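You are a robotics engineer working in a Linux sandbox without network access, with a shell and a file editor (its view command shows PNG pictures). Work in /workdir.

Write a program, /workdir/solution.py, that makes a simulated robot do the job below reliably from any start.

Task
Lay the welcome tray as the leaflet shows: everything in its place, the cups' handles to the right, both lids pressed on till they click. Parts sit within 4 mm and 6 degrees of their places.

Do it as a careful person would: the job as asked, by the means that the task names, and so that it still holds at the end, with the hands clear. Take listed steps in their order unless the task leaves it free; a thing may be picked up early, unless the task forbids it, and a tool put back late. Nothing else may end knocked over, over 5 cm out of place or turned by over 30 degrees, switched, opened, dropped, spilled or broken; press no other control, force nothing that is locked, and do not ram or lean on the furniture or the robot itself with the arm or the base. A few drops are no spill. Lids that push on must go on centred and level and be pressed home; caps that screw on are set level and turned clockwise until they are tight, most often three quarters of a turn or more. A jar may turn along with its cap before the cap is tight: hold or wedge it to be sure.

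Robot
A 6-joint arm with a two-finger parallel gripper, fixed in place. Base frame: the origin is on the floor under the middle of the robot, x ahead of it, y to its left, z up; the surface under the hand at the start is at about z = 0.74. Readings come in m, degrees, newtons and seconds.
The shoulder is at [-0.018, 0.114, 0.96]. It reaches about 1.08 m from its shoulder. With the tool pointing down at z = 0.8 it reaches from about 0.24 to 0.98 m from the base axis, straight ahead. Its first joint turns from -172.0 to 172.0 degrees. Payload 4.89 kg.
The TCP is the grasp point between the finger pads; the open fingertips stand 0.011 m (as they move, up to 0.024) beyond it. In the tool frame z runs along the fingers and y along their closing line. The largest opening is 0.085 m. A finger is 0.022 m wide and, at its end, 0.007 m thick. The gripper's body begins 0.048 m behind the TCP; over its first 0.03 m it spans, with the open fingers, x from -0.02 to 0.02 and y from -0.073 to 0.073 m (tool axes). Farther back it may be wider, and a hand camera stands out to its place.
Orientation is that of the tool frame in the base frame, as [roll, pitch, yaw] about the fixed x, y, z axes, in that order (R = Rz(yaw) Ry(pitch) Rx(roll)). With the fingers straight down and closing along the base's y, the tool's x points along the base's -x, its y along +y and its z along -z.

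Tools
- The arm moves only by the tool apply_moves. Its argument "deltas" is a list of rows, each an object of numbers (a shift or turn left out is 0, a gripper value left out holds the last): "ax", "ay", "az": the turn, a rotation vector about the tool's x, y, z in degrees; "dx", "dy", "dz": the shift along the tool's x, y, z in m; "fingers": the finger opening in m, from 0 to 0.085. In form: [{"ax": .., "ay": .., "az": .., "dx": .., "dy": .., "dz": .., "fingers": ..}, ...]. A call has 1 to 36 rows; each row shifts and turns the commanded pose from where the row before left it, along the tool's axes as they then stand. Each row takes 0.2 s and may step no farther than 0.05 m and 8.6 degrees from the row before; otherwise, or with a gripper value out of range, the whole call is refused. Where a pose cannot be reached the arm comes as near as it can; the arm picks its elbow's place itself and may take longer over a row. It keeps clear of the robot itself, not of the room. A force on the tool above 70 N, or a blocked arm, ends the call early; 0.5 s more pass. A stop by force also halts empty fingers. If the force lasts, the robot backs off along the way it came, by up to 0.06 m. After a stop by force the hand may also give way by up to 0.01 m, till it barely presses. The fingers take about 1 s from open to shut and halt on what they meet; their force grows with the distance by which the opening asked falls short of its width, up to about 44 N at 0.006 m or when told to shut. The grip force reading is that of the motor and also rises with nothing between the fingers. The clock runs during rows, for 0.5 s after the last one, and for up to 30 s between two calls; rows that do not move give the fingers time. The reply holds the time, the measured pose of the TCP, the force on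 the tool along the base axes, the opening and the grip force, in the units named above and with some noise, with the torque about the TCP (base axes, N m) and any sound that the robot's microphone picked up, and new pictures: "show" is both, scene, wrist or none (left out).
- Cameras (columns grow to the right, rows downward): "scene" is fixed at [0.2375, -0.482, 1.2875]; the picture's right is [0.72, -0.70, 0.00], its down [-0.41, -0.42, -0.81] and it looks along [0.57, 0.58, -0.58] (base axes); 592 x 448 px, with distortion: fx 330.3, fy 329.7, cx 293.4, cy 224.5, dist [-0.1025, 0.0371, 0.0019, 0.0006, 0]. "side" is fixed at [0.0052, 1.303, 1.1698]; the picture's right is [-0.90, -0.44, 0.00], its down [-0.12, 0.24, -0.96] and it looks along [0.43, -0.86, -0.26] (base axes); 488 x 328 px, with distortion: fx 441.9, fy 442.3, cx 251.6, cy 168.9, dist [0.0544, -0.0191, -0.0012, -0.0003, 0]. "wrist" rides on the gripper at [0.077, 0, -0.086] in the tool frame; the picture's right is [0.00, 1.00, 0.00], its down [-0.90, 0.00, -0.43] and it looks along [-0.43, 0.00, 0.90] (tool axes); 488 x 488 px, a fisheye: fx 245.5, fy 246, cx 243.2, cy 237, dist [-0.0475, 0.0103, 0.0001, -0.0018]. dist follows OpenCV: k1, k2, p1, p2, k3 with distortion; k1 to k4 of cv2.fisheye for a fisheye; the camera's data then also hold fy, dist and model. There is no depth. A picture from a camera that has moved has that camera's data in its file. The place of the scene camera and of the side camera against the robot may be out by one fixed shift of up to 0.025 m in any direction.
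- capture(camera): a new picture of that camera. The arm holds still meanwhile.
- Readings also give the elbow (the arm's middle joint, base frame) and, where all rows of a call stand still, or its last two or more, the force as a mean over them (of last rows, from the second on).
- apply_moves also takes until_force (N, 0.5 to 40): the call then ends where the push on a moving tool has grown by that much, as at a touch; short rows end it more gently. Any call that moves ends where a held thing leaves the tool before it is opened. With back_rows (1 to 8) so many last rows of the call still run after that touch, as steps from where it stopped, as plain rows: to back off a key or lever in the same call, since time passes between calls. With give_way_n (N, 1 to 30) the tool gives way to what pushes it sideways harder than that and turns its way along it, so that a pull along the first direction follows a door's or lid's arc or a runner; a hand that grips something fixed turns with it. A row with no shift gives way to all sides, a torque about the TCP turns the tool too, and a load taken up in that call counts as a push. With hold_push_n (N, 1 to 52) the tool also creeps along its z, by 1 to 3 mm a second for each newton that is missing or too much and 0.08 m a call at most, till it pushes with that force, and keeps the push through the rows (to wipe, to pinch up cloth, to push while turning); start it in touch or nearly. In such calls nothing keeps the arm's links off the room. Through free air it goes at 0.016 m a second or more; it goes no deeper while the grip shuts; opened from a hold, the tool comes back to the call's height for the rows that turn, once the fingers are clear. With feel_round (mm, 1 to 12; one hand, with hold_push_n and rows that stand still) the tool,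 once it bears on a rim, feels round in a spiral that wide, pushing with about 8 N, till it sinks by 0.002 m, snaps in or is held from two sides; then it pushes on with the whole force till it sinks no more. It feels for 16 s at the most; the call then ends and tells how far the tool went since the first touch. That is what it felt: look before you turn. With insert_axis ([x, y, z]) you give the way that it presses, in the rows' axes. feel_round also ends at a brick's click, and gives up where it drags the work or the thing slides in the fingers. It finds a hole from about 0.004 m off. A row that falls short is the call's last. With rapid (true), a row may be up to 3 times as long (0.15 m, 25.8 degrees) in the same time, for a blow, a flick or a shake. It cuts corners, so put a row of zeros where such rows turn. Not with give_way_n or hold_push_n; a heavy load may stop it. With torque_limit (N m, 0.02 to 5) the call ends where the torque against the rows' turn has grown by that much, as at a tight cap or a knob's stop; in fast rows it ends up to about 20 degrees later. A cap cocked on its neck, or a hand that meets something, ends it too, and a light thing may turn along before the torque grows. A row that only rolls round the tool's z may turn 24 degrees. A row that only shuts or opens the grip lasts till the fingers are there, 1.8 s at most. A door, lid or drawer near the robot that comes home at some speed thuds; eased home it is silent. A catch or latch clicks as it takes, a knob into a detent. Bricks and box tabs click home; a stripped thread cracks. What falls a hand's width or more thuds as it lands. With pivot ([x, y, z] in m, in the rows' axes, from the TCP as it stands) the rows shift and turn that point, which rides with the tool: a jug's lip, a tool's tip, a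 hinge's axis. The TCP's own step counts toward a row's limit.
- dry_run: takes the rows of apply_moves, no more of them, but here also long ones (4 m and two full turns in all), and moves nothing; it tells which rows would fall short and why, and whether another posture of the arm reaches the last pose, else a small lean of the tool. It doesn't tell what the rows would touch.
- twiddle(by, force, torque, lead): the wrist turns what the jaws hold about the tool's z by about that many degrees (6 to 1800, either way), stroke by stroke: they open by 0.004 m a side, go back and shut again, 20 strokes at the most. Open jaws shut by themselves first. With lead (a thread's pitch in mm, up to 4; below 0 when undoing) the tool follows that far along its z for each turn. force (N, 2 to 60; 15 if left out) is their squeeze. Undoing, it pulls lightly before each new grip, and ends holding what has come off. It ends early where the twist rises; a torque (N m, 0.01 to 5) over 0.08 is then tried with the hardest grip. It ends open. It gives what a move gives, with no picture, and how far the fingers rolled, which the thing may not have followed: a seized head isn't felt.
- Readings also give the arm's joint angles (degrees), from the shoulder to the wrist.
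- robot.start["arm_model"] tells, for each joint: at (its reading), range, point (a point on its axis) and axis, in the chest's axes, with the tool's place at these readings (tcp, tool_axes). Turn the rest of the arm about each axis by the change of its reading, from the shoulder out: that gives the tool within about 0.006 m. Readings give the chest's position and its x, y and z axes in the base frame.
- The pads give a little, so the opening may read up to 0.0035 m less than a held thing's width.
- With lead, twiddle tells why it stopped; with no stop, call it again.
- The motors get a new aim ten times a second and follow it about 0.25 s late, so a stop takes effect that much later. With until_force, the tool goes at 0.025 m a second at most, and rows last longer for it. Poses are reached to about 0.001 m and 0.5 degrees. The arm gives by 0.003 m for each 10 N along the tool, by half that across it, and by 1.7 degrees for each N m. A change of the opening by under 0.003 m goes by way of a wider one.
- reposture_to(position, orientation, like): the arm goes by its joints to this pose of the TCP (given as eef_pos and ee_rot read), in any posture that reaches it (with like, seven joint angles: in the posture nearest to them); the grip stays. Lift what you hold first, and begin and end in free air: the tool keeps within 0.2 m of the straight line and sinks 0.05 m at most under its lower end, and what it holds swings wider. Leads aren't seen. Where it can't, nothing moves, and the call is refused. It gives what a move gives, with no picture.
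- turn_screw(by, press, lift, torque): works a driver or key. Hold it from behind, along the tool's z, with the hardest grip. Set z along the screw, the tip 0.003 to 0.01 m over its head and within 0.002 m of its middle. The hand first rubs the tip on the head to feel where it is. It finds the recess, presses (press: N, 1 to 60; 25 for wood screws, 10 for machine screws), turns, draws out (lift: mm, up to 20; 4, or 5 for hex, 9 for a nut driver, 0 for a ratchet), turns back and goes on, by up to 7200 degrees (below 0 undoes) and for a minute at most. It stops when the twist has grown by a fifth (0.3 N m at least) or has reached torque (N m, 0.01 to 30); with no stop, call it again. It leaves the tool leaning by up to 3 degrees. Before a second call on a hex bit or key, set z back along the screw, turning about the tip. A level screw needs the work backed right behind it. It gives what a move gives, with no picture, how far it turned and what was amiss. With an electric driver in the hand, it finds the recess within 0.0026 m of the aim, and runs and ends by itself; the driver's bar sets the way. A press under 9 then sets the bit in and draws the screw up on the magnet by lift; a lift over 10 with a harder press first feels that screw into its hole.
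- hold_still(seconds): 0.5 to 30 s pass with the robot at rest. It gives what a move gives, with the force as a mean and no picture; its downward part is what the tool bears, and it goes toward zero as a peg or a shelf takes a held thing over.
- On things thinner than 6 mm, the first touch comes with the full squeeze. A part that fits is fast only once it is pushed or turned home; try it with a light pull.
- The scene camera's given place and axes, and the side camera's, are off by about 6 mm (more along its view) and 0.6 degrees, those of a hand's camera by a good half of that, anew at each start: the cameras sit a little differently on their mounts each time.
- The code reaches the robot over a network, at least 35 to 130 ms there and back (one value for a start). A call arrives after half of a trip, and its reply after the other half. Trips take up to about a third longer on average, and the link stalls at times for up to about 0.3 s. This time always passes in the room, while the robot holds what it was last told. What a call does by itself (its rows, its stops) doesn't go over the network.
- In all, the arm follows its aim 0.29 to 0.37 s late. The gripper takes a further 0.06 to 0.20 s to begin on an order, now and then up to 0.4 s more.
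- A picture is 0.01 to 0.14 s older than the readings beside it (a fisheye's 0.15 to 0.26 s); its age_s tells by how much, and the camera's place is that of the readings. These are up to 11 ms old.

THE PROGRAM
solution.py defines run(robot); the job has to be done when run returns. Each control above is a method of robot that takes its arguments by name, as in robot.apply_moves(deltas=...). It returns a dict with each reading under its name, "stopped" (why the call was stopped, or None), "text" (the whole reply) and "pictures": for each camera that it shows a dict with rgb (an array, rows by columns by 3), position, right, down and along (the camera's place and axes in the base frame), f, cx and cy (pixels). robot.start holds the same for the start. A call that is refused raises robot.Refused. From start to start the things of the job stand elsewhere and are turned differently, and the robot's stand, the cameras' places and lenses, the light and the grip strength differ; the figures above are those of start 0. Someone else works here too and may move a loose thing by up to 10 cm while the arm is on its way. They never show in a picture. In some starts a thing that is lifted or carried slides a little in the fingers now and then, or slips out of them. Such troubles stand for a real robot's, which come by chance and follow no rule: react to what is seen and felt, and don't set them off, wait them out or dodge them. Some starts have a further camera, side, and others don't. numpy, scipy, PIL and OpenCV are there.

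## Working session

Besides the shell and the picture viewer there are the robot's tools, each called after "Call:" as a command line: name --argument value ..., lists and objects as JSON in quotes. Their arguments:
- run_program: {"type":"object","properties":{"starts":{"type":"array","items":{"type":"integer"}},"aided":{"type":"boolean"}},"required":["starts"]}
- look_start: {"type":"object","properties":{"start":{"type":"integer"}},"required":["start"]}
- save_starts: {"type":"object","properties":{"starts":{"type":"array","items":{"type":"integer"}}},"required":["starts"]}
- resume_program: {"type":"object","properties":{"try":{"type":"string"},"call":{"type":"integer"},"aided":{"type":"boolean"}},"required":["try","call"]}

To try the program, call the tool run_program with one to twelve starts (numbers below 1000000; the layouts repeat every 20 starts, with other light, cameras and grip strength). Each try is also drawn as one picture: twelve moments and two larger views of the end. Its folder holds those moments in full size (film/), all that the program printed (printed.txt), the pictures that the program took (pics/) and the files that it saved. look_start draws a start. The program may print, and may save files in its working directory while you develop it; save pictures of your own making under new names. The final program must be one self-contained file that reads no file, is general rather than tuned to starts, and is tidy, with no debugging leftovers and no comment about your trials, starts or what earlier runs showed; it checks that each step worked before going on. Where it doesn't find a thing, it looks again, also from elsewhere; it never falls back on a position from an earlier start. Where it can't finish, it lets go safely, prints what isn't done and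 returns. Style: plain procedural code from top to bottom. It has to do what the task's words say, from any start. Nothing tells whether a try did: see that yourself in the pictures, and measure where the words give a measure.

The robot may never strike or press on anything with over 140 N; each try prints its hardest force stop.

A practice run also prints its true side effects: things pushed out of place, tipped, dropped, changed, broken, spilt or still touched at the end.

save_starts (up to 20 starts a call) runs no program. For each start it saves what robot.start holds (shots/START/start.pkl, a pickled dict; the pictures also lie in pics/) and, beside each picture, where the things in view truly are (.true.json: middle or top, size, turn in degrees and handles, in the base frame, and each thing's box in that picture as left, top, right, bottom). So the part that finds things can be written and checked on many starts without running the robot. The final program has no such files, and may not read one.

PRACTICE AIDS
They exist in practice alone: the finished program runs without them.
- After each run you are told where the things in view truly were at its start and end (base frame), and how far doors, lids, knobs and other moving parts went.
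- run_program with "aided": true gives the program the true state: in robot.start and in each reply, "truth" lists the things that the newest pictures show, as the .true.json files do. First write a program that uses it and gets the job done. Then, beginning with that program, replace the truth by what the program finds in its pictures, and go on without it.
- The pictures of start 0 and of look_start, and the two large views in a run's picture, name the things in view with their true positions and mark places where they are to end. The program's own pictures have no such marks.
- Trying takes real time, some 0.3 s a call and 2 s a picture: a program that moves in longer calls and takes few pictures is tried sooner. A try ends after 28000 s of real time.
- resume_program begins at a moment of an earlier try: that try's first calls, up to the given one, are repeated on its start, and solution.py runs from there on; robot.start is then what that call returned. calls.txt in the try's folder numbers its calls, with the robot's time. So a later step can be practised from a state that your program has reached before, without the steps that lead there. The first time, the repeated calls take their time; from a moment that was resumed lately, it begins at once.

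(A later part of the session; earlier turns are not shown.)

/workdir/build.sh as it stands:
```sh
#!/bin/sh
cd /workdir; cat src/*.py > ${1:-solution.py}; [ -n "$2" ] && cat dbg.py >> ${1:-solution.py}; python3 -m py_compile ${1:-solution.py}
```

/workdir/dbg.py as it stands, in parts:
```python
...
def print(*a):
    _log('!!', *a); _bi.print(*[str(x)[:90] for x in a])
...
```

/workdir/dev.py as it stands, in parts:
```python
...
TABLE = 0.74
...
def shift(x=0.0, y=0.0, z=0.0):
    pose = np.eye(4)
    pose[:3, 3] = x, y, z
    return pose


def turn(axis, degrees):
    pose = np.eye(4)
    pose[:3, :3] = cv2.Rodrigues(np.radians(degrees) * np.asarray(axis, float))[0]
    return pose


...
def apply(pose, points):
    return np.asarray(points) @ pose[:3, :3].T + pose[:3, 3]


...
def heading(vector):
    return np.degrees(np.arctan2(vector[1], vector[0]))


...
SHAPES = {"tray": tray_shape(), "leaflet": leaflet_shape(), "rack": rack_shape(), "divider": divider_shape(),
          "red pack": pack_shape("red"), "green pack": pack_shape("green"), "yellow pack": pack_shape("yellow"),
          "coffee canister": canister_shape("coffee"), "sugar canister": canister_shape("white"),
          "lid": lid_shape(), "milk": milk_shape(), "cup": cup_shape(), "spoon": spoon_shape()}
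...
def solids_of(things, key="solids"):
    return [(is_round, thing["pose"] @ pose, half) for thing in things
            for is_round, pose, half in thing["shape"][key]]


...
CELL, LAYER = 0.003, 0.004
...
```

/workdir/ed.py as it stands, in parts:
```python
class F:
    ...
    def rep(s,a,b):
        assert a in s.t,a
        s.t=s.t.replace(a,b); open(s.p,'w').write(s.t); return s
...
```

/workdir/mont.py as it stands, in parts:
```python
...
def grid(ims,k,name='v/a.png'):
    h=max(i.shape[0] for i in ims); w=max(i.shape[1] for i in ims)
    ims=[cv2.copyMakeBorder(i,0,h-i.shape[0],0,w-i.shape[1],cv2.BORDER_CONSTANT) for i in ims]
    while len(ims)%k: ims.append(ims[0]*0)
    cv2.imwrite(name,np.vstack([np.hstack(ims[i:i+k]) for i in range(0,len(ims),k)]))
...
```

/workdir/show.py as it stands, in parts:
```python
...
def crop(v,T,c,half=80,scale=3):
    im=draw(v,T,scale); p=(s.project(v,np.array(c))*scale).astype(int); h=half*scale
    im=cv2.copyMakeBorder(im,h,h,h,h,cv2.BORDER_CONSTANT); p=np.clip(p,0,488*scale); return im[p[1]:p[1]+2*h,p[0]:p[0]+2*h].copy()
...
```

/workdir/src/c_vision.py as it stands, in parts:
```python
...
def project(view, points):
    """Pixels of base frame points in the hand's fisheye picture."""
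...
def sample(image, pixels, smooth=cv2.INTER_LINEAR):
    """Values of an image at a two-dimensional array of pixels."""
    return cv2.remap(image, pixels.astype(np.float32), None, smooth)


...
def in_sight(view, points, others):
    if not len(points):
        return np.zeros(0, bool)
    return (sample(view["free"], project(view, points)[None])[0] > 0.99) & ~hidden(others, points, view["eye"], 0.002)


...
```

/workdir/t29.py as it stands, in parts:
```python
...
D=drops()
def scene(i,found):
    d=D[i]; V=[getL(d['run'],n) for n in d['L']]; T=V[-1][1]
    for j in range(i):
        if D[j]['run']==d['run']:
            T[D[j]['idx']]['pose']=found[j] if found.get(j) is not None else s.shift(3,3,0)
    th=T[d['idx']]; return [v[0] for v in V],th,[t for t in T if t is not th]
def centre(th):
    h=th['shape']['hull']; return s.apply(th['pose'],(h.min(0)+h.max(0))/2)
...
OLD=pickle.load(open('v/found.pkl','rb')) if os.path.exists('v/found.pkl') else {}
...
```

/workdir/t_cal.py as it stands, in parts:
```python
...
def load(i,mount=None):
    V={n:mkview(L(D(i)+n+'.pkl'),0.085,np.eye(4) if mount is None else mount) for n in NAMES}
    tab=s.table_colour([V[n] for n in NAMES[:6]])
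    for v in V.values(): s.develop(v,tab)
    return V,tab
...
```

```bash
cd /workdir; cat dbg.py; echo ------; cat t29.py; echo -----; cat t30.py; echo -----; cat drops.py; echo; echo ------; cat harn_drop.py; cat ed.py; cat show.py
```

```text
# ================================================================ development only
import pickle as _pk, time as _tm, builtins as _bi, traceback as _tb
_N = dict(look=0, call=0)
def _log(*a):
    with open('log.txt', 'a') as f: _bi.print(*a, file=f)
def print(*a):
    _log('!!', *a); _bi.print(*[str(x)[:90] for x in a])
def _mm(v): return np.round(np.asarray(v) * 1000, 1).tolist()
def _tw(a, b):
    t = to_twist(inverse(a) @ b); return '%s %s' % (_mm(t[:3]), np.round(np.degrees(t[3:]), 1).tolist())
def _wrap(name, after, before=lambda *a, **k: None):
    if name not in globals(): return
    f = globals()[name]
    def g(*a, **k):
        b = before(*a, **k); t0 = _tm.process_time(); r = f(*a, **k); _N['dt'] = _tm.process_time() - t0; after(r, b, *a, **k); return r
    globals()[name] = g
def _reading(r, b, job, x):
    _N['call'] += 1
    snd = [l for l in x['text'].split('\n') if l.startswith(('heard', 'felt', 'feel'))]
    st = x['stopped'] or ''
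    if st or snd or b != bool(job['held']) or abs(x['opening'] - _N.get('op', 0)) > .001 and x['grasp_force'] > 3:
        _log('    #%d t%.0f' % (_N['call'] - 1, x['clock']), x['eef_pos'], 'F', x['wrist_force'], 'op', x['opening'], x['grasp_force'], '|', 'touch' if 'as much as was asked' in st else st[:200], *snd, 'LOST' if b != bool(job['held']) else '')
    _N['op'] = x['opening']
_wrap('take_reading', _reading, lambda job, x: bool(job['held']))
_wrap('send', lambda r, b, job, rows, **o: 'feel_round' in o and _log('    FEEL', job['reading']['eef_pos'], job['reading']['text'].split('\n')[-1][:250]))
def _look(v, b, job):
    _N['look'] += 1
    _pk.dump(dict(pic=job['reading']['pictures']['wrist'], opening=job['reading']['opening'], mount=job['mount'], table=job['table'], tool=job['tool'], call=_N['call'] - 1, truth=job['reading'].get('truth'),
                  things=[(t['kind'], t['pose']) for t in job['things']], held=[i for i, t in enumerate(job['things']) if t is job['held']]), open('L%03d.pkl' % _N['look'], 'wb'))
_wrap('look', _look)
_wrap('take_stock', lambda r, b, job: _log('stock #%d' % (_N['call'] - 1), ' '.join('%s%.0f' % (t['kind'][:2], 100 * t.get('likeness', 0)) for t in job['things']), _tw(np.eye(4), job['mount'])))
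def _loc(r, b, job, t, v, gain=-1.0):
    if gain < 0 or r < .4 or b is not t['pose']: _log('  L%d locate' % _N['look'], '' if gain < 0 else '(by)', t['kind'], '%.2f' % r, _tw(b, t['pose']), 'at', _mm(t['pose'][:3, 3]))
_wrap('locate', _loc, lambda job, t, v, *a, **k: t['pose'])
_wrap('find_again', lambda r, b, job, t, *a, **k: _log('  L%d FOUND' % _N['look'], r, t['kind'], _tw(b, t['pose']), _mm(t['pose'][:3, 3])), lambda job, t, *a, **k: t['pose'])
_wrap('follow_tray', lambda r, b, job, v: _log('  L%d tray %.2f' % (_N['look'], likeness(job['tray'], [v], job['things'])[0]), _tw(b, job['tray']['pose'])), lambda job, v: job['tray']['pose'])
_wrap('fit_in_hand', lambda r, b, job, v, *a: _log('  L%d in hand %.2f>%.2f' % (_N['look'], b[1], likeness(job['held'], [v], job['things'])[0]), '' if b[0] is job['held']['pose'] else 'SLID ' + _tw(b[0], job['held']['pose'])), lambda job, v, *a: (job['held']['pose'], likeness(job['held'], [v], job['things'])[0]))
def _plan(r, b, job, t, goals, *a):
    if r: _log('  plan cost %.1f lean %.0f rolls %.0f %.0f at' % (r['cost'], angle_between((t['pose'] @ r['grasp'])[:3, 2], -Z), roll_of(t['pose'] @ r['grasp']), roll_of(r['goal'] @ r['grasp'])), _mm(r['grasp'][:3, 3]), 'open %.3f' % r['opening'], 'from', _mm(t['pose'][:3, 3]))
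_wrap('plan_grasp', _plan)
_wrap('try_step', lambda *a, **k: None, lambda job, *a: _log('STEP', a[0]['kind'], '#%d t%.0f' % (_N['call'] - 1, job['reading']['clock'])))
_wrap('check_tray', lambda *a, **k: None, lambda job, *a: _log('CHECK', '#%d t%.0f' % (_N['call'] - 1, job['reading']['clock'])))
_wrap('press_home', lambda r, b, job, seat, depth, clicks: _log('  home', r, 'off seat', _mm((job['tool'] - seat)[:3, 3])))
_wrap('inspect', lambda r, b, job, step: _log('  inspect', step['done'], _tw(step['base']['pose'] @ step['place'], step['thing']['pose'])))
_run = run
def run(robot):
    try: _run(robot); _log('END calls', _N['call'], 'looks', _N['look'], 'cpu %.0f' % _tm.process_time())
    except Exception: _log(_tb.format_exc()); raise
------
from drops import *
import time,os,multiprocessing as mp
D=drops()
def scene(i,found):
    d=D[i]; V=[getL(d['run'],n) for n in d['L']]; T=V[-1][1]
    for j in range(i):
        if D[j]['run']==d['run']:
            T[D[j]['idx']]['pose']=found[j] if found.get(j) is not None else s.shift(3,3,0)
    th=T[d['idx']]; return [v[0] for v in V],th,[t for t in T if t is not th]
def centre(th):
    h=th['shape']['hull']; return s.apply(th['pose'],(h.min(0)+h.max(0))/2)
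def judge(d,f):
    if 'pose' not in f: return 'none',False
    t=s.angle_between(f['pose'][:3,2],s.Z)
    if not d['tr']: return 'like %.2f tilt %.0f (no truth)'%(f['likeness'],t),None
    e=(centre(f)-d['tr']['centre'])*1e3; dt=abs(t-d['tr']['tilt'])
    if d['kind']=='divider': dt=min(dt,abs(180-t-d['tr']['tilt']))
    return 'like %.2f tilt %.0f/%d err %s'%(f['likeness'],t,d['tr']['tilt'],e.round(1)),np.linalg.norm(e)<4.5 and dt<12
def work(run):
    found=dict(OLD); out=[]
    for i,d in enumerate(D):
        if d['run']!=run or not d['L'] or not any(k in d['kind'] or k==str(i) for k in KINDS): continue
        V,th,T=scene(i,found); t0=time.time(); V=V[-4:]
        mid=np.mean([v['eye'][:2] for v in V],0)+[.02,0]
        f=s.search_fallen(th,V,T,mid,.14); txt,ok=judge(d,f)
        found[i]=f['pose'] if f['likeness']>.45 and ok is not False else found.get(i)
        out.append((i,found[i],f.get('pose'),ok,'%d %s %s %s %.0fs'%(i,d['kind'],{True:'ok',False:'BAD',None:'?'}[ok if ok is None else bool(ok)],txt,time.time()-t0)))
    return out
OLD=pickle.load(open('v/found.pkl','rb')) if os.path.exists('v/found.pkl') else {}
if __name__=='__main__':
    KINDS=sys.argv[1:] or ['']
    R=sum(mp.Pool(2).map(work,sorted({d['run'] for d in D}),1),[])
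    OLD.update({r[0]:r[1] for r in R}); pickle.dump(OLD,open('v/found.pkl','wb')); pickle.dump({r[0]:r[2] for r in R},open('v/last.pkl','wb'))
    open('v/t29.txt','w').write('\n'.join(r[4] for r in sorted(R,key=lambda r:(D[r[0]]['kind'],r[0])))+'\n')
-----
from t29 import *
import cProfile,pstats
i=int(sys.argv[1]); V,th,T=scene(i,{}); V=V[-4:]; mid=np.mean([v['eye'][:2] for v in V],0)+[.02,0]
cProfile.run('f=s.search_fallen(th,V,T,mid,.14)','v/prof'); print(judge(D[i],f)); pstats.Stats('v/prof').sort_stats('tottime').print_stats(8)
-----
from show import *
import ast,glob
def drops(run='015'):
    out=[]
    for f in sorted(glob.glob(f'runs/{run}_start*/log.txt'),key=lambda f:int(f.split('start')[1].split('/')[0])):
        st=f.split('start')[1].split('/')[0]
        for l in open(f):
            if l.startswith('DROP'):
                _,kind,idx,a,b,rel,tr=l.strip().split('|')
                out.append(dict(run=run+':'+st,kind=kind,idx=int(idx),L=list(range(int(a),int(b)+1)),rel=np.array(ast.literal_eval(rel)),tr=ast.literal_eval(tr)))
    return out
if __name__=='__main__':
    D=drops(); ims=[]
    for i,d in enumerate(D):
        if sys.argv[1] in d['kind'] and d['L']:
            v,T,_=getL(d['run'],d['L'][-3] if len(d['L'])>2 else d['L'][0]); c=d['tr']['centre'] if d['tr'] else [*d['rel'][:2,3],.76]
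            im=crop(v,[],c,60,2); cv2.putText(im,'%d t%s'%(i,d['tr'] and d['tr']['tilt']),(5,15),0,.5,(0,0,255)); ims.append(im)
    print(len(D),len(ims)); grid(ims[:36],6)

------


def run(robot):
    job = dict(robot=robot, things=[], held=None, mount=np.eye(4), table=None, heard=False)
    take_reading(job, robot.start)
    take_stock(job)
    rng = np.random.default_rng(int(abs(job['tray']['pose'][0, 3]) * 1e6))
    order = ['divider', 'spoon', 'lid', 'milk', 'red pack', 'coffee canister', 'cup', 'divider', 'spoon', 'lid', 'milk', 'green pack', 'sugar canister', 'rack', 'cup', 'yellow pack', 'milk']
    for kind in order:
        free = [t for t in loose_things(job) if t['kind'] == kind]
        if not free: continue
        thing = min(free, key=lambda t: np.linalg.norm(t['pose'][:3, 3] - SHOULDER))
        try:
            for k in range(3):
                plan = plan_grasp(job, thing, [thing['pose']])
                if not plan: raise Setback('no plan')
                try:
                    pick(job, thing, plan); break
                except Setback as e:
                    _log('pick', e)
                    if 'shifted' not in str(e): raise
            home = thing['pose']
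            h = rng.uniform(.035, .09)
            move(job, [raised(job['tool'], h)], 0.025)
            if kind == 'spoon': tilt = turn(X, rng.choice([-1, 1]) * rng.uniform(0, 55)) @ turn(Y, rng.uniform(-15, 15))
            elif kind == 'divider': tilt = turn(X, rng.normal(0, 5)) @ turn(Y, rng.normal(0, 8))
            else:
                a = rng.uniform(0, 6.28); tilt = turn([np.cos(a), np.sin(a), 0], rng.uniform(5, 45))
            tip = shift(z=.02); goal = job['tool'] @ tip @ tilt @ inverse(tip)
            hull = apply(job['in hand'], thing['shape']['hull'])
            for extra in (0, .01, .02, .03):
                g = raised(goal, extra)
                if reachable(g) and clearance([g], np.vstack([hand_balls(plan['opening']), np.c_[hull, 0 * hull[:, 0]]]), obstacles(job, [thing])) > .008:
                    move(job, [raised(job['tool'], extra + 1e-4), g], .02); break
            rel = thing['pose']; job['held'] = None
            set_fingers(job, job['grip'] + .012)
        except Setback as e:
            _log('SETBACK', kind, e); job['held'] = None
            if 'slipped' not in str(e):
                thing['base'] = job['tray']; let_go(job); continue
            rel = thing['pose']
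        move(job, [raised(job['tool'], max(.01, TABLE + .16 - job['tool'][2, 3]))], .03)
        thing['pose'] = home; thing['base'] = job['tray']
        first = _N['look'] + 1; spot = rel[:2, 3].copy()
        try:
            for rnd in range(2):
                seen = []
                for off in ((0, .12), (-.08, 0), (0, -.12), (.08, 0)):
                    look_at(job, spot + off, .225); seen += job['reading'].get('truth') or []
                word = dict(zip(['red pack', 'green pack', 'yellow pack', 'coffee canister', 'sugar canister'], ['red', 'green', 'yellow', 'coffee', 'sugar'])).get(kind, kind)
                seen = seen['things'] if isinstance(seen, dict) else seen
                twins_ = [apply(t['pose'], t['shape']['hull']).mean(0) for t in job['things'] if t['kind'] == kind and t is not thing]
                c = [t for t in seen if isinstance(t, dict) and word in t['name'] and all(np.linalg.norm(np.array(t['centre']) - m) > .018 for m in twins_)]
                tr = min(c, key=lambda t: np.linalg.norm(np.array(t['centre'][:2]) - spot)) if c else None
                if tr and np.linalg.norm(np.array(tr['centre'][:2]) - spot) < .3:
                    thing['pose'] = shift(*(np.array(tr['centre']) - apply(home, thing['shape']['hull']).mean(0))[:2]) @ home
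                    if np.linalg.norm(np.array(tr['centre'][:2]) - spot) > .07 and rnd == 0:
                        spot = np.array(tr['centre'][:2]); continue
                break
        except Setback as e:
            _log('SETBACK look', e)
        _log('DROP|%s|%d|%d|%d|%s|%s' % (kind, [t is thing for t in job['things']].index(True), first, _N['look'], rel.round(4).tolist(), tr))
    withdraw(job)
class F:
    def __init__(s,name): s.p='/workdir/src/'+name+'.py'; s.t=open(s.p).read()
    def rep(s,a,b):
        assert a in s.t,a
        s.t=s.t.replace(a,b); open(s.p,'w').write(s.t); return s
    def between(s,a,b,new):
        i=s.t.index(a); j=s.t.index(b,i) if b else len(s.t)
        s.t=s.t[:i]+new+s.t[j:]; open(s.p,'w').write(s.t); return s
    def fn(s,name,new):
        i=s.t.index('def %s('%name); j=s.t.index('\n\n\n',i) if '\n\n\n' in s.t[i:] else len(s.t.rstrip())
        s.t=s.t[:i]+new.strip('\n')+s.t[j:] if new else s.t[:i]+s.t[j+3:]; open(s.p,'w').write(s.t); return s
import dev as s, numpy as np, pickle, cv2, sys
from mont import grid
from t_cal import draw
def getL(run,n):
    import glob
    d=pickle.load(open((glob.glob(f'runs/{run.split(":")[0]}_start{run.split(":")[1]}') if ':' in run else glob.glob(f'runs/{run}*'))[0]+'/L%03d.pkl'%n,'rb')); v=s.make_view(d['pic'],d['tool'],d['opening'],d['mount'])
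    if d['table'] is not None: s.develop(v,d['table'])
    T=[s.new_thing(k,P) for k,P in d['things']]
    return v,T,d
def crop(v,T,c,half=80,scale=3):
    im=draw(v,T,scale); p=(s.project(v,np.array(c))*scale).astype(int); h=half*scale
    im=cv2.copyMakeBorder(im,h,h,h,h,cv2.BORDER_CONSTANT); p=np.clip(p,0,488*scale); return im[p[1]:p[1]+2*h,p[0]:p[0]+2*h].copy()
if __name__=='__main__':
    ims=[]
    for a in sys.argv[2:]:
        v,T,d=getL(sys.argv[1],int(a.rstrip('zr')))
        im=crop(v,T,s.apply(d['tool'],[0,0,.04])) if 'z' in a else draw(v,[] if 'r' in a else T,1)[:400].copy()
        cv2.putText(im,a,(5,15),0,.5,(0,0,255)); ims.append(im)
    grid(ims,3)
```

```bash
cd /workdir; export OMP_NUM_THREADS=1 OPENBLAS_NUM_THREADS=1; python3 - <<'E'
from ed import F
F('d_find').rep("""cells = np.round((points - [0, 0, TABLE]) / [CELL, CELL, LAYER]).astype(int) + [rim, rim, 0]
""","""cells = np.round(np.maximum((points - [0, 0, TABLE]) / [CELL, CELL, LAYER] + [rim, rim, 0], 0)).astype(int)
""")
E
./build.sh dev.py; timeout 300 python3 t30.py 1 | head -30; python3 - <<'E'
import sys; sys.path.insert(0,'/workdir')
import dev as s, numpy as np
for k,v in s.SHAPES.items(): print(k, len(v['hull']), len(v['edges']), np.linalg.norm(v['hull']-v['hull'].mean(0),axis=1).max().round(3), len(v['falls']))
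E
```

```text
('like 0.85 tilt 12/180 err [-0.4  1.   0.7]', np.False_)
Tue Dec 22 00:14:45 2026    v/prof

         484061 function calls in 14.246 seconds

   Ordered by: internal time
   List reduced from 179 to 8 due to restriction <8>

   ncalls  tottime  percall  cumtime  percall filename:lineno(function)
    33411    3.622    0.000    3.622    0.000 {method 'reduce' of 'numpy.ufunc' objects}
     2967    3.283    0.001    3.363    0.001 /workdir/dev.py:746(add_up)
     1604    1.372    0.001    1.372    0.001 /workdir/dev.py:408(project)
       54    1.298    0.024    3.951    0.073 /workdir/dev.py:317(distance_to)
     4844    0.803    0.000    0.803    0.000 {remap}
     4020    0.645    0.000    0.855    0.000 /workdir/dev.py:327(hidden)
      120    0.295    0.002    1.544    0.013 /workdir/dev.py:465(grain_of)
      828    0.213    0.000    4.122    0.005 /workdir/dev.py:742(match)


tray 1632 1152 0.24 0
leaflet 1762 184 0.258 0
rack 356 490 0.085 4
divider 48 116 0.033 11
red pack 78 260 0.041 4
green pack 78 260 0.041 4
yellow pack 78 260 0.041 4
coffee canister 104 148 0.035 5
sugar canister 104 148 0.035 5
lid 84 128 0.025 5
milk 68 144 0.022 5
cup 166 184 0.054 12
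spoon 44 128 0.066 11
divider stand 104 456 0.052 0
spoon stand 158 440 0.045 0
```

```bash
cd /workdir; export OMP_NUM_THREADS=1 OPENBLAS_NUM_THREADS=1; rm -f v/found.pkl; time timeout 570 python3 t29.py spoon divider lid; cat v/t29.txt
```

```text
0 divider ok like 0.59 tilt 89/90 err [ 0.6 -0.  -1. ] 11s
6 divider ok like 0.65 tilt 84/95 err [ 0.1  0.5 -0.5] 13s
16 divider ok like 0.67 tilt 0/0 err [-0.1  0.6  0.2] 11s
22 divider ok like 0.75 tilt 90/90 err [-0.3 -0.1 -0.3] 13s
31 divider ok like 0.60 tilt 89/90 err [ 0.8 -0.3 -0.9] 10s
38 divider ok like 0.65 tilt 79/81 err [-0.4  0.4 -0.2] 10s
48 divider ok like 0.65 tilt 90/90 err [ 0.5 -0.3 -0.7] 11s
54 divider BAD like 0.62 tilt 91/0 err [  1.8 -21.3 -13.2] 12s
64 divider ok like 0.75 tilt 70/71 err [-0.2 -0.1 -0.2] 10s
70 divider BAD like 0.71 tilt 89/90 err [-16.9 -72.6  16.1] 11s
80 divider ok like 0.71 tilt 89/90 err [ 0.4 -0.2 -1.5] 11s
87 divider BAD like 0.87 tilt 92/90 err [108.4 -54.7   1.1] 10s
97 divider ok like 0.74 tilt 69/110 err [-0.3 -0.  -0.6] 11s
104 divider BAD like 0.65 tilt 51/110 err [-131.6   12.8    6.3] 11s
113 divider ok like 0.82 tilt 64/115 err [0.8 0.6 0.2] 13s
119 divider BAD like 0.68 tilt 66/33 err [ 41.2 -81.9 -22.7] 11s
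128 divider ok like 0.82 tilt 75/107 err [-0.5  0.1 -0.2] 13s
135 divider BAD like 0.62 tilt 68/107 err [-0.9  0.6  7.1] 11s
144 divider BAD like 0.51 tilt 86/57 err [-17.6  -2.7   5.7] 11s
151 divider BAD like 0.64 tilt 92/90 err [-116.8  137.5  743.3] 10s
160 divider ok like 0.75 tilt 69/111 err [ 0.5  0.3 -0.9] 11s
166 divider ok like 0.58 tilt 89/90 err [-0.1  0.4 -0.6] 11s
175 divider ok like 0.64 tilt 90/90 err [ 0.5 -0.2  0. ] 9s
181 divider ok like 0.69 tilt 90/90 err [-0.4 -0.1 -0. ] 10s
2 lid ? like 0.51 tilt 132 (no truth) 9s
8 lid ? like 0.75 tilt 1 (no truth) 8s
18 lid ? like 0.83 tilt 1 (no truth) 8s
33 lid ? like 0.83 tilt 1 (no truth) 7s
40 lid ? like 0.81 tilt 1 (no truth) 7s
50 lid ? like 0.80 tilt 0 (no truth) 7s
56 lid ? like 0.77 tilt 0 (no truth) 7s
72 lid ? like 0.78 tilt 1 (no truth) 7s
82 lid ? like 0.82 tilt 1 (no truth) 9s
89 lid ? like 0.81 tilt 0 (no truth) 8s
99 lid ? like 0.82 tilt 1 (no truth) 6s
105 lid ? like 0.84 tilt 1 (no truth) 7s
115 lid ? like 0.82 tilt 1 (no truth) 7s
130 lid ? like 0.84 tilt 1 (no truth) 7s
146 lid ? like 0.82 tilt 0 (no truth) 7s
152 lid ? like 0.60 tilt 136 (no truth) 6s
167 lid ? like 0.82 tilt 0 (no truth) 6s
177 lid ? like 0.83 tilt 1 (no truth) 7s
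182 lid ? like 0.83 tilt 1 (no truth) 7s
1 spoon BAD like 0.85 tilt 12/180 err [-0.4  1.   0.7] 13s
7 spoon ok like 0.80 tilt 6/6 err [ 0.9  0.5 -0.2] 15s
17 spoon ok like 0.81 tilt 12/0 err [ 0.2 -0.1  0.6] 16s
23 spoon BAD like 0.76 tilt 29/151 err [-0.2  1.1 -1.1] 15s
32 spoon BAD like 0.73 tilt 27/153 err [ 1.1 -1.1 -1. ] 13s
39 spoon BAD like 0.70 tilt 20/34 err [0.8 0.1 0.9] 15s
49 spoon BAD like 0.84 tilt 4/180 err [ 0.4  0.1 -0.7] 14s
55 spoon BAD like 0.84 tilt 13/0 err [ 0.9 -0.7 -0.3] 15s
65 spoon BAD like 0.79 tilt 178/2 err [0.8 0.9 2. ] 16s
71 spoon BAD like 0.80 tilt 178/0 err [ 1.  -0.1  1.8] 14s
81 spoon BAD like 0.80 tilt 4/180 err [ 1.2  0.2 -1.2] 16s
88 spoon ok like 0.79 tilt 6/6 err [ 0.5 -0.   0.1] 14s
98 spoon BAD like 0.79 tilt 14/0 err [ 0.5 -0.2  0.2] 15s
114 spoon BAD like 0.82 tilt 4/180 err [ 1.2 -0.2 -0.5] 16s
120 spoon ok like 0.73 tilt 19/13 err [ 0.6  0.7 -0.7] 14s
129 spoon ok like 0.76 tilt 175/176 err [-0.2  0.4  0.9] 17s
136 spoon ok like 0.81 tilt 3/0 err [ 0.5  0.6 -0.4] 14s
145 spoon ok like 0.81 tilt 7/0 err [ 0.6 -0.1  1.3] 13s
161 spoon BAD like 0.77 tilt 125/144 err [ 2.3 -2.8 -1.2] 14s
176 spoon BAD like 0.75 tilt 4/180 err [ 0.3 -0.4 -1.2] 13s
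real	6m6.081s
user	11m47.746s
sys	0m1.394s
```

```bash
cd /workdir; export OMP_NUM_THREADS=1 OPENBLAS_NUM_THREADS=1; cat > t31.py <<'E'
from t29 import *
ims=[]
for i in map(int,sys.argv[2:]):
    d=D[i]; V,th,T=scene(i,OLD); V=V[-4:]; L=pickle.load(open('v/last.pkl','rb'))
    th['pose']=L.get(i,OLD.get(i))
    c=d['tr']['centre'] if d['tr'] and 't' in sys.argv[1] else centre(th)
    for k,v in enumerate(V):
        im=crop(v,[th] if 'm' in sys.argv[1] else [],c,40,4); cv2.putText(im,'%d t%s'%(i,d['tr'] and d['tr']['tilt']),(5,15),0,.5,(0,0,255)); ims.append(im)
grid(ims,4)
E
python3 t31.py t 1 49 17 65
```

```text
(no output)
```

View /workdir/v/a.png

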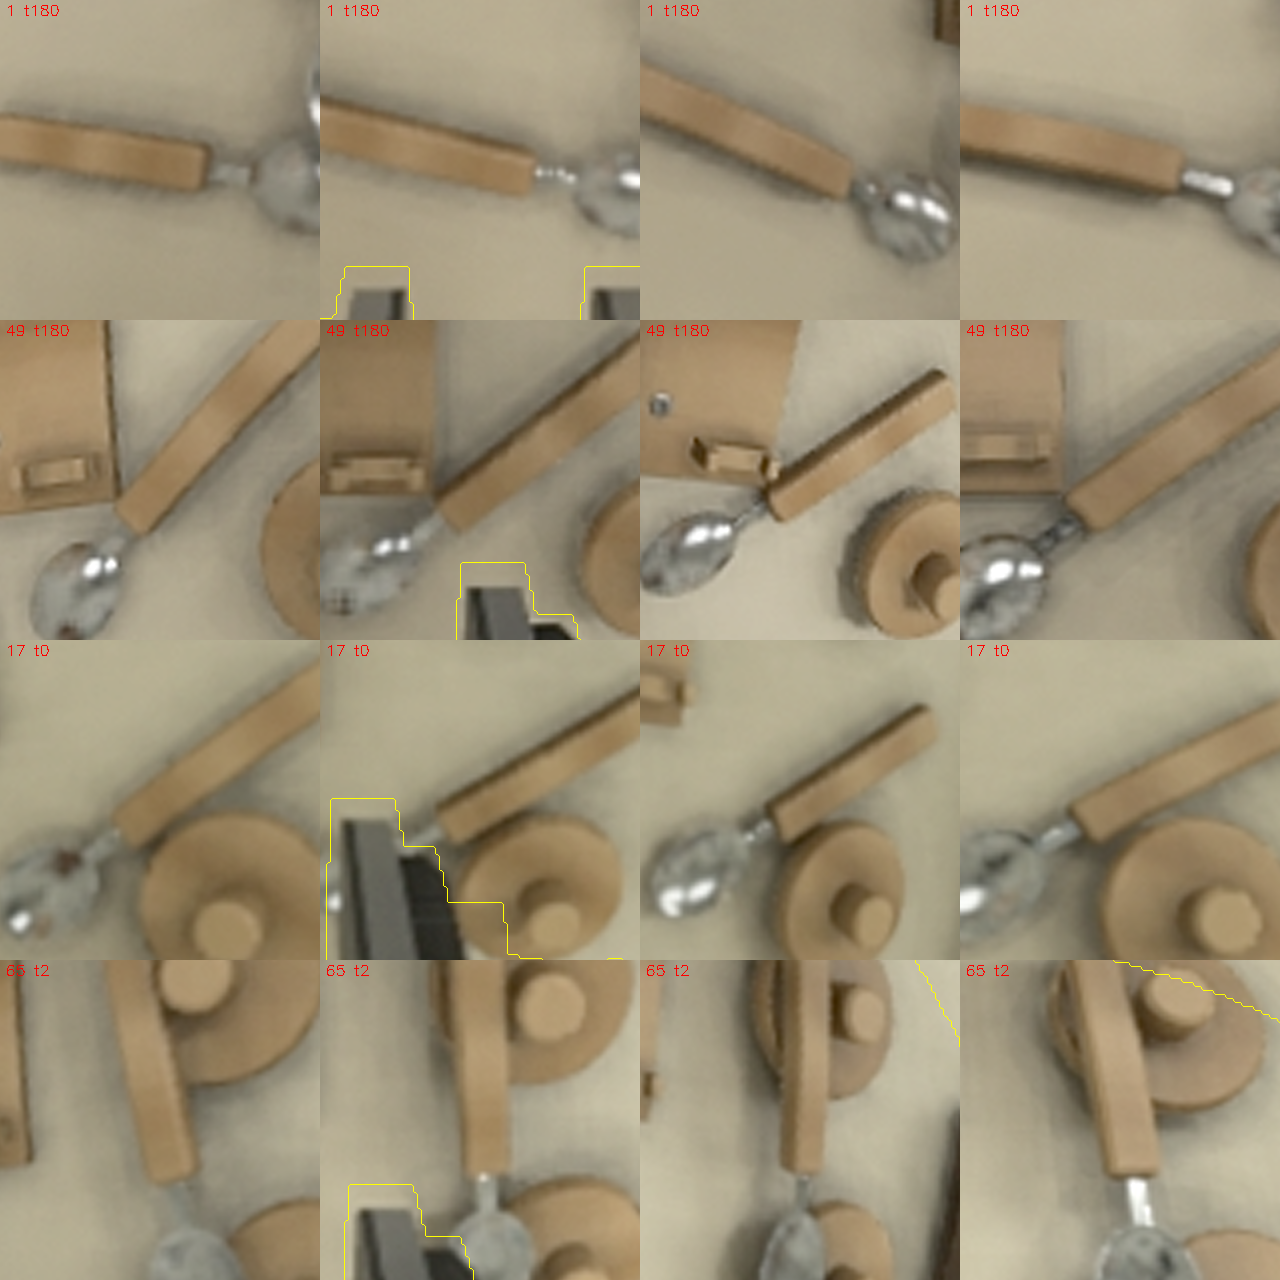

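```bash
cd /workdir; export OMP_NUM_THREADS=1 OPENBLAS_NUM_THREADS=1; cat > t32.py <<'E'
from t29 import *
L=pickle.load(open('v/last.pkl','rb')); ims=[]
for i,d in enumerate(D):
    if d['kind']!='spoon' or not d['L'] or L.get(i) is None: continue
    V,th,T=scene(i,OLD); V=V[-4:]; P=L[i]; th['pose']=P
    # level frame at the bowl
    c=s.apply(P,[0,.04,.0045]); yaw=s.heading(P[:3,1])-90
    g=np.stack(np.meshgrid(np.arange(-.013,.0131,.0005),np.arange(-.018,.0181,.0005),[0]),-1)[:,:,0]
    ins=(g[...,0]/.0115)**2+(g[...,1]/.016)**2<1
    F=s.shift(*c)@s.turn(s.Z,yaw)
    hs=np.arange(-.015,.0151,.001); sc=[]; sc2=[]
    U=[v for v in V if s.in_sight(v,s.apply(F,g[ins][::20]),s.solids_of(T)).mean()>.8]
    for h in hs:
        A=np.array([s.sample(v['tones'][...,0],s.project(v,s.apply(F,g+[0,0,h])))[ins] for v in U])
        B=A-A.mean(1,keepdims=True); B/=np.linalg.norm(B,axis=1,keepdims=True)
        sc.append(((B.sum(0)**2).sum()-len(U))/max(1,len(U)*(len(U)-1)))
    sc=np.array(sc)
    row=[np.clip(s.sample(v['rgb'],s.project(v,s.apply(F,g))),0,255).astype(np.uint8) for v in V]
    im=cv2.resize(np.hstack(row),None,fx=2,fy=2,interpolation=cv2.INTER_CUBIC)[...,::-1].copy(); cv2.putText(im,'%d t%s'%(i,d['tr']['tilt']),(5,15),0,.5,(0,0,255)); ims.append(im)
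    print(i,d['tr']['tilt'],len(U),'best h %.0f'%(hs[sc.argmax()]*1e3),'%.2f'%sc.max(),'up-down %.2f'%(sc[hs>.0015].max()-sc[hs<-.0015].max()))
ims+= [0*ims[0]]*(-len(ims)%3)
cv2.imwrite('v/a.png',np.vstack([np.hstack(ims[k:k+3]) for k in range(0,len(ims),3)]))
E
python3 t32.py
```

```text
1 180 2 best h -8 0.76 up-down -0.55
7 6 4 best h 9 0.38 up-down 0.43
17 0 3 best h 8 0.50 up-down 0.34
23 151 4 best h -1 0.45 up-down -0.05
32 153 4 best h -5 0.52 up-down -0.35
39 34 3 best h 14 0.28 up-down 0.15
49 180 4 best h -2 0.66 up-down -0.36
55 0 3 best h 9 0.50 up-down 0.50
65 2 3 best h 4 0.57 up-down 0.36
71 0 3 best h 6 0.55 up-down 0.43
81 180 3 best h -3 0.81 up-down -0.37
88 6 3 best h 8 0.58 up-down 0.59
98 0 4 best h 7 0.44 up-down 0.36
114 180 3 best h -4 0.59 up-down -0.39
120 13 4 best h 10 0.37 up-down 0.41
129 176 3 best h -5 0.79 up-down -0.52
136 0 4 best h 8 0.56 up-down 0.52Traceback (most recent call last):
  File "/workdir/t32.py", line 15, in <module>
    B=A-A.mean(1,keepdims=True); B/=np.linalg.norm(B,axis=1,keepdims=True)
        ~~~~~~^^^^^^^^^^^^^^^^^
    rcount = _count_reduce_items(arr, axis, keepdims=keepdims, where=where)
    items *= arr.shape[mu.normalize_axis_index(ax, arr.ndim)]
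                       ~~~~~~~~~~~~~~~~~~~~~~~^^^^^^^^^^^^^^
numpy.exceptions.AxisError: axis 1 is out of bounds for array of dimension 1
```

View /workdir/v/a.png

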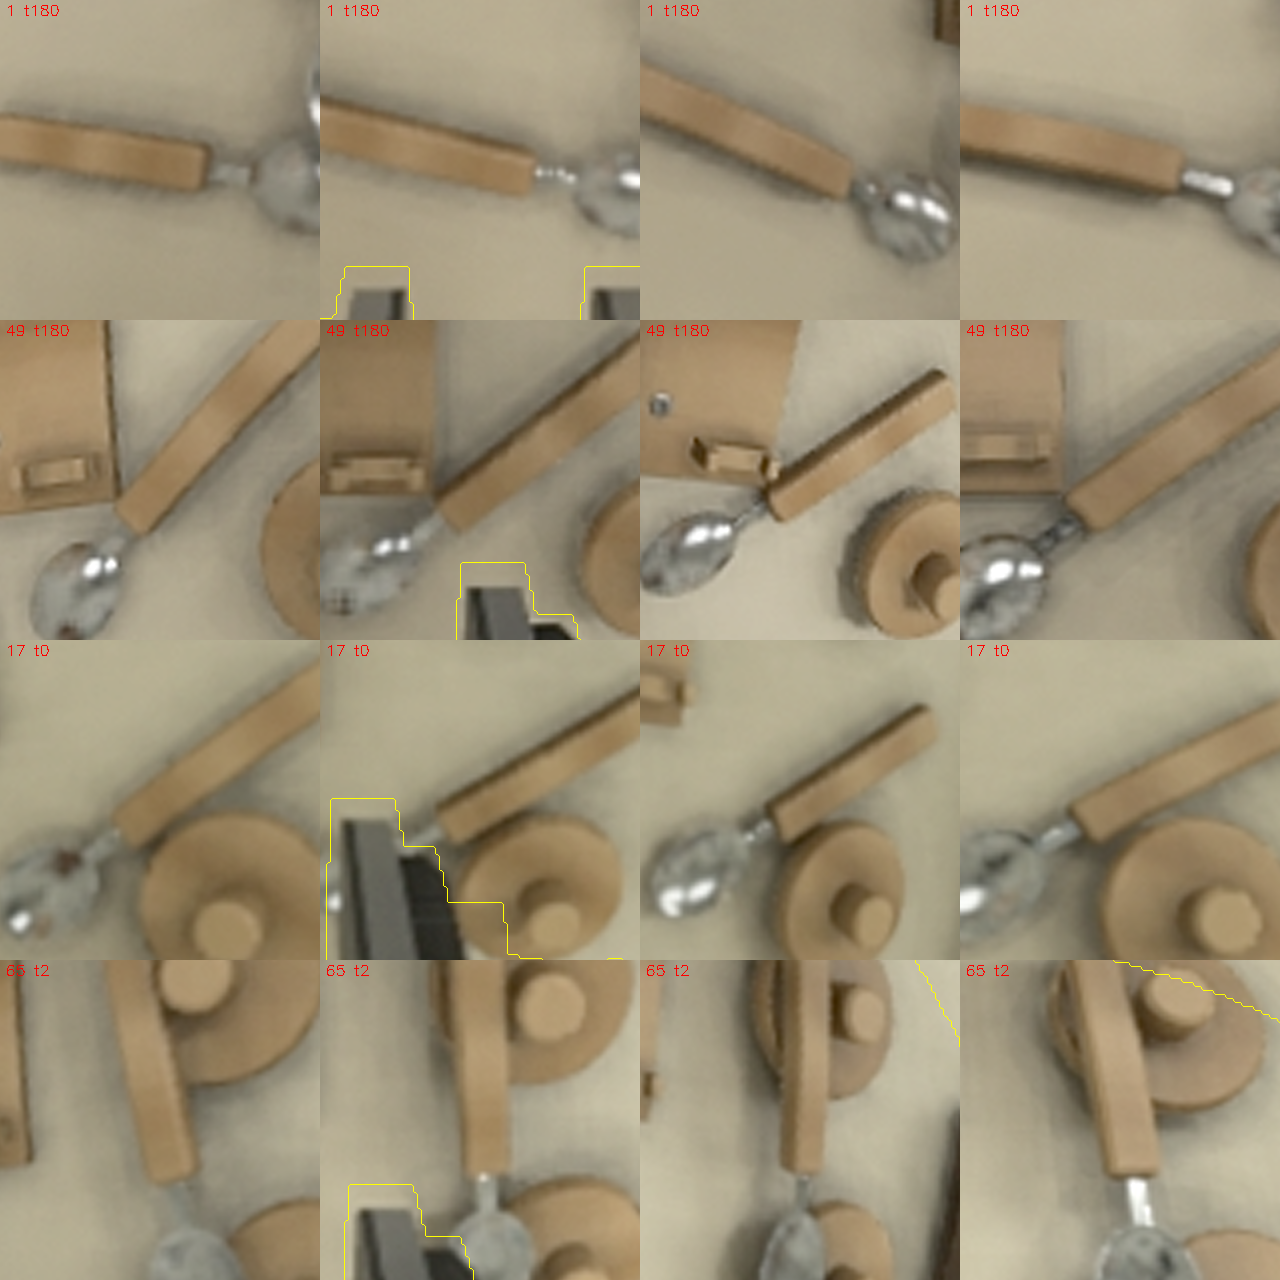

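```bash
cd /workdir; export OMP_NUM_THREADS=1 OPENBLAS_NUM_THREADS=1; cat > t31.py <<'E'
from t29 import *
ims=[]; L=pickle.load(open('v/last.pkl','rb'))
for i in map(int,sys.argv[2:]):
    d=D[i]; V,th,T=scene(i,OLD); V=V[-4:]
    P=L.get(i,OLD.get(i)); th['pose']=P if P is not None else th['pose']
    c=d['tr']['centre'] if d['tr'] and 't' in sys.argv[1] else centre(th)
    for k,v in enumerate(V[::2] if '2' in sys.argv[1] else V):
        im=crop(v,[th] if 'm' in sys.argv[1] else [],c,70,2); cv2.putText(im,'%d t%s'%(i,d['tr'] and d['tr']['tilt']),(5,15),0,.5,(0,0,255)); ims.append(im)
grid(ims,4)
E
python3 t31.py tm2 54 70 87 104 119 135 144 2; cp v/last.pkl v/last1.pkl; (python3 t29.py milk pack canister cup rack > v/t29.log 2>&1 &)
```

```text
(no output)
```

View /workdir/v/a.png

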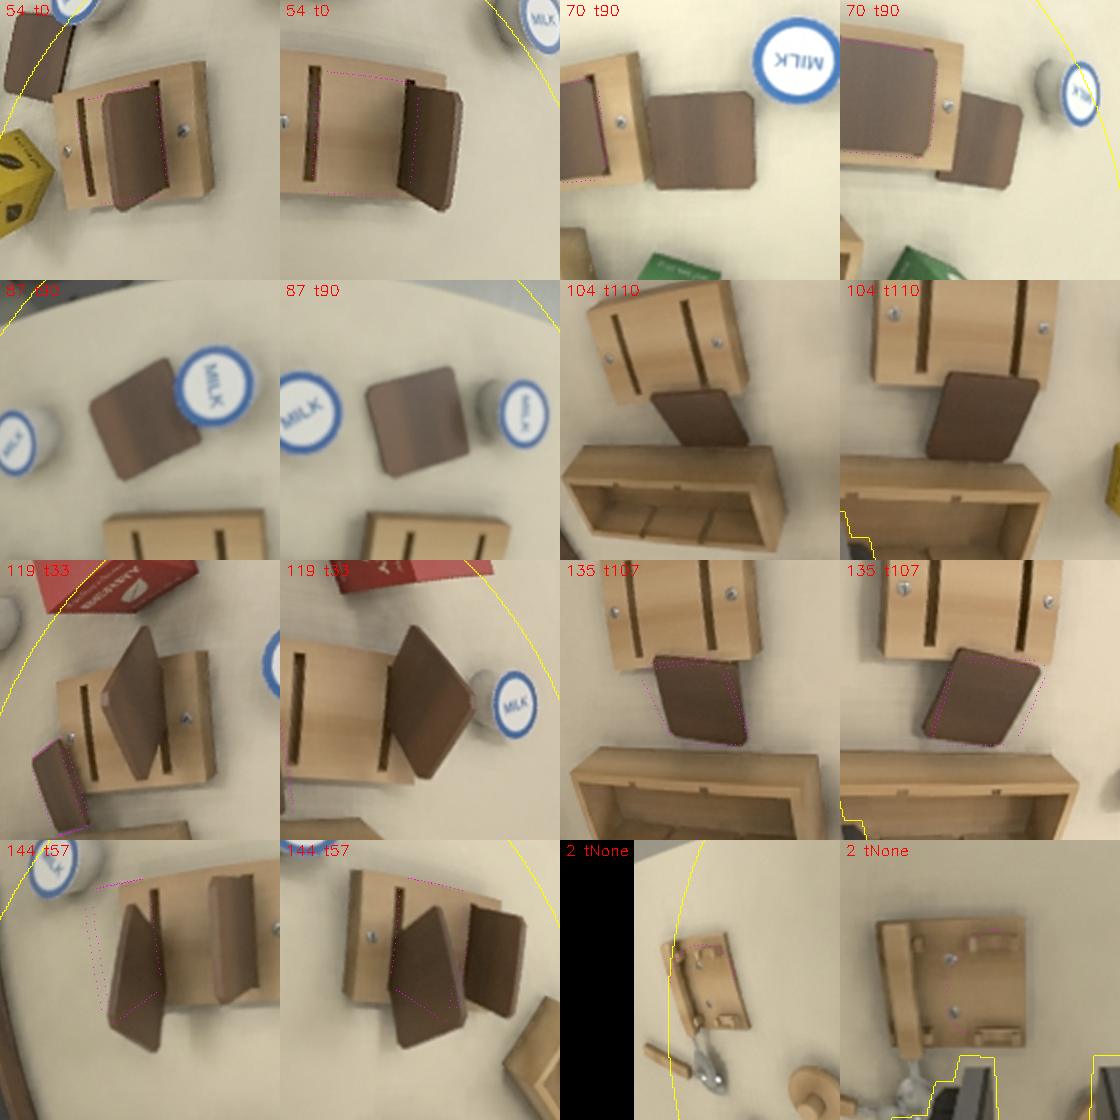

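```bash
cd /workdir
sleep 420; cat v/t29.log; grep -c . v/t29.txt; python3 stats.py 014 2>&1 | tail -40
```

```text
63
10 divider L23 in hand 0.68>0.73 SLID [-0.1, -0.1, -0.7] [0.0, -0.0, 0.4]
10 canister L48 in hand 0.65>0.69 SLID [0.1, 0.1, -0.3] [0.1, -0.1, -0.1]
10 cup L80 in hand 0.53>0.66 SLID [-1.7, -0.2, -3.7] [-0.1, 2.1, 0.3]
11 rack L18 in hand 0.44>0.55 SLID [-0.2, 0.6, -11.9] [0.3, -0.9, -0.2]
11 rack L30 in hand 0.41>0.49 SLID [-1.4, -0.2, -1.7] [0.1, 1.6, -0.2]
11 rack L35 in hand 0.50>0.57 SLID [1.7, 1.1, -6.2] [0.2, -2.3, -0.3]
11 rack L91 in hand 0.44>0.51 SLID [-1.0, -0.1, 4.5] [-0.0, 2.0, -0.4]
11 rack L102 in hand 0.43>0.51 SLID [1.1, 0.0, 2.4] [0.1, -8.3, 0.1]
11 rack L104 in hand 0.43>0.57 SLID [-1.5, -0.1, 7.7] [0.1, 2.0, -0.1]
11 rack L105 in hand 0.50>0.55 SLID [-2.3, -0.1, 0.4] [0.2, 0.7, -0.1]
11 rack L113 in hand 0.57>0.63 SLID [-1.3, 0.6, 3.1] [0.1, 2.2, -0.4]
11 rack L127 in hand 0.47>0.54 SLID [-0.7, 0.6, 2.0] [-0.0, 1.1, -0.4]
11 rack L130 in hand 0.53>0.61 SLID [-0.2, 0.6, -0.7] [-0.0, -1.6, -0.5]
11 rack L137 in hand 0.51>0.58 SLID [-0.4, 0.0, 2.9] [-0.0, 1.0, 0.6]
11 rack L142 in hand 0.59>0.66 SLID [-0.8, 0.3, 1.1] [0.2, 0.7, -0.1]
11 rack L150 in hand 0.59>0.65 SLID [-1.2, 0.3, 1.5] [0.0, 1.8, -0.3]
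11 rack L158 in hand 0.45>0.51 SLID [-0.2, 0.4, 4.8] [-0.1, 1.3, -0.2]
11 rack L159 in hand 0.52>0.59 SLID [-0.7, 0.2, 2.1] [-0.0, 0.3, -0.9]
12 spoon L78 in hand 0.60>0.64 SLID [0.5, 0.8, 0.5] [-1.0, 0.1, -0.7]
14 divider L22 in hand 0.41>0.56 SLID [0.5, -9.5, 0.0] [-3.1, -0.2, -0.9]
14 divider L25 in hand 0.54>0.59 SLID [0.1, 1.9, -0.1] [2.7, 0.1, 0.1]
14 divider L27 in hand 0.58>0.68 SLID [-0.2, 11.1, -0.1] [14.5, 0.5, 0.4]
14 divider L37 in hand 0.41>0.51 SLID [-0.2, -3.7, -1.4] [-5.9, 0.2, 1.3]
14 divider L41 in hand 0.62>0.71 SLID [-0.0, -2.3, -1.9] [-2.7, 0.1, -1.1]
14 pack L63 in hand 0.38>0.76 SLID [12.8, -0.6, 3.8] [-0.6, -18.0, -0.1]
14 milk L99 in hand 0.66>0.70 SLID [-0.6, -0.4, -1.2] [-0.3, 0.5, 0.0]
15 rack L16 in hand 0.57>0.63 SLID [1.0, 0.1, 0.9] [-0.0, -1.3, 0.2]
15 rack L20 in hand 0.52>0.58 SLID [0.8, 0.2, -5.7] [0.2, 0.0, -1.4]
15 rack L24 in hand 0.39>0.54 SLID [-4.6, -0.1, -4.5] [0.1, 1.7, -0.9]
15 rack L86 in hand 0.46>0.58 SLID [2.3, -0.3, 5.2] [-0.2, -2.5, -1.2]
15 rack L90 in hand 0.53>0.58 SLID [1.4, -0.4, -1.3] [-0.1, -1.2, 0.1]
15 rack L96 in hand 0.43>0.50 SLID [-2.9, 0.1, 5.6] [-0.2, 3.5, 0.6]
15 rack L100 in hand 0.40>0.52 SLID [-7.9, -0.4, 7.6] [0.1, 2.1, -0.4]
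15 lid L107 in hand 0.69>0.73 SLID [-0.4, 1.1, 3.0] [1.0, 0.3, 0.1]
15 lid L118 in hand 0.67>0.73 SLID [0.1, 1.0, 2.3] [-1.8, -0.5, -0.4]
15 lid L124 in hand 0.70>0.73 SLID [-0.5, 1.3, 1.6] [1.3, 0.4, 0.1]
16 divider L18 in hand 0.72>0.76 SLID [0.1, -0.2, -0.7] [-0.9, -0.1, 0.7]
5 rack L25 in hand 0.47>0.55 SLID [-1.8, -0.6, -4.7] [-0.3, 2.9, -0.1]
5 spoon L74 in hand 0.65>0.70 SLID [0.2, 1.8, -0.0] [-0.5, 0.0, -0.3]
5 divider L93 in hand 0.72>0.79 SLID [0.3, -1.0, -0.0] [-3.4, -0.2, -1.1]
```

```bash
cd /workdir; while pgrep -f t29.py >/dev/null; do sleep 5; done; cat v/t29.log; grep -v ' ok ' v/t29.txt; grep ' ok ' v/t29.txt | awk '{k=$2; for(i=1;i<=NF;i++) if($i=="like") v=$(i+1); a[k]=a[k]" "v} END{for(k in a) print k, a[k]}'; sed -n '/L6[0-5]/p' runs/014_start14/log.txt
```

```text
36 coffee canister BAD like 0.39 tilt 122/90 err [ 135.9 -141.2  753. ] 8s
149 coffee canister BAD like 0.44 tilt 112/20 err [ 8963.7   767.4 60743.2] 10s
45 cup BAD like 0.59 tilt 90/89 err [ 8.3  7.3 19.6] 13s
30 milk BAD like 0.67 tilt 160/84 err [-2.5  2.7 13.7] 7s
34 milk BAD like 0.72 tilt 17/89 err [54.6 86.2 -0.6] 8s
41 milk ? like 0.92 tilt 1 (no truth) 6s
47 milk BAD like 0.60 tilt 171/84 err [-1.3  1.5 13.7] 7s
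57 milk ? like 0.82 tilt 0 (no truth) 6s
66 milk BAD like 0.56 tilt 153/180 err [-7.2  2.  18.3] 7s
79 milk ? like 0.93 tilt 1 (no truth) 6s
90 milk ? like 0.62 tilt 18 (no truth) 7s
100 milk BAD like 0.71 tilt 177/84 err [-0.6  1.  -0.7] 6s
112 milk BAD like 0.38 tilt 161/180 err [119.5 -86.9 742.2] 6s
127 milk ? like 0.91 tilt 2 (no truth) 8s
137 milk ? like 0.89 tilt 1 (no truth) 6s
147 milk BAD like 0.79 tilt 0/0 err [729.7 -77.8 744. ] 7s
153 milk BAD like 0.70 tilt 6/0 err [727.1 -74.4 745.7] 7s
159 milk BAD like 0.64 tilt 140/84 err [-0.9  9.3 10.7] 9s
168 milk ? like 0.92 tilt 1 (no truth) 5s
178 milk BAD like 0.69 tilt 11/180 err [59.  10.   5.1] 8s
183 milk ? like 0.79 tilt 1 (no truth) 7s
189 milk BAD like 0.64 tilt 22/84 err [40.8 79.7 -6.3] 6s
27 rack BAD like 0.81 tilt 180/0 err [ 0.2  0.2 -0.3] 13s
109 rack BAD like 0.90 tilt 180/0 err [ 0.  -0.2 -0.3] 14s
156 rack BAD like 0.88 tilt 180/0 err [-0.2  0.2 -0.2] 13s
171 rack BAD like 0.88 tilt 180/0 err [-0.1 -0.  -0.4] 13s
186 rack BAD like 0.91 tilt 180/0 err [-0.1 -0.3 -0.1] 9s
59 sugar canister BAD like 0.38 tilt 63/90 err [ 312.6 -126.3  761.1] 8s
185 sugar canister BAD like 0.47 tilt 20/44 err [ 8924.1  -175.8 60758.5] 7s
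red  0.88 0.90 0.87 0.89 0.83 0.86 0.84 0.84 0.84
yellow  0.86 0.81 0.84 0.83 0.89 0.85 0.87 0.88 0.87 0.88 0.91 0.82
sugar  0.80 0.79 0.80 0.85 0.87 0.82 0.77 0.87 0.79 0.82
cup  0.58 0.59 0.65 0.42 0.68 0.75 0.75 0.70 0.78 0.71 0.75 0.75 0.59 0.73 0.73 0.74 0.65 0.77 0.77 0.80 0.78 0.54 0.73
coffee  0.78 0.76 0.82 0.76 0.74 0.77 0.75 0.75 0.79
rack  0.86 0.80 0.88 0.81 0.76 0.78 0.79
milk  0.87 0.89 0.89 0.91 0.91 0.94 0.75 0.88 0.88 0.91 0.92 0.87 0.88 0.63 0.92 0.80
green  0.85 0.83 0.86 0.84 0.84 0.84 0.78 0.84 0.83 0.87 0.88 0.84
  L60 locate  green pack 0.93 [0.4, 0.2, 0.0] [-0.0, -0.0, -0.0] at [603.9, 586.2, 740.0]
  L62 tray 0.75 [-0.2, -0.4, 0.0] [-0.0, 0.0, -0.1]
  L62 in hand 0.77>0.77 
  L63 tray 0.75 [0.4, -0.1, 0.0] [-0.0, 0.0, 0.0]
  L63 in hand 0.38>0.76 SLID [12.8, -0.6, 3.8] [-0.6, -18.0, -0.1]
  L64 tray 0.79 [-0.2, 0.1, 0.0] [-0.0, -0.0, 0.0]
  L64 locate  green pack 0.58 [1.0, -0.9, 0.0] [0.0, 0.0, 0.7] at [683.8, 223.3, 752.0]
  L65 locate  yellow pack 0.92 [0.0, 0.6, 0.0] [-0.0, -0.0, -0.2] at [645.5, 677.4, 740.0]
```

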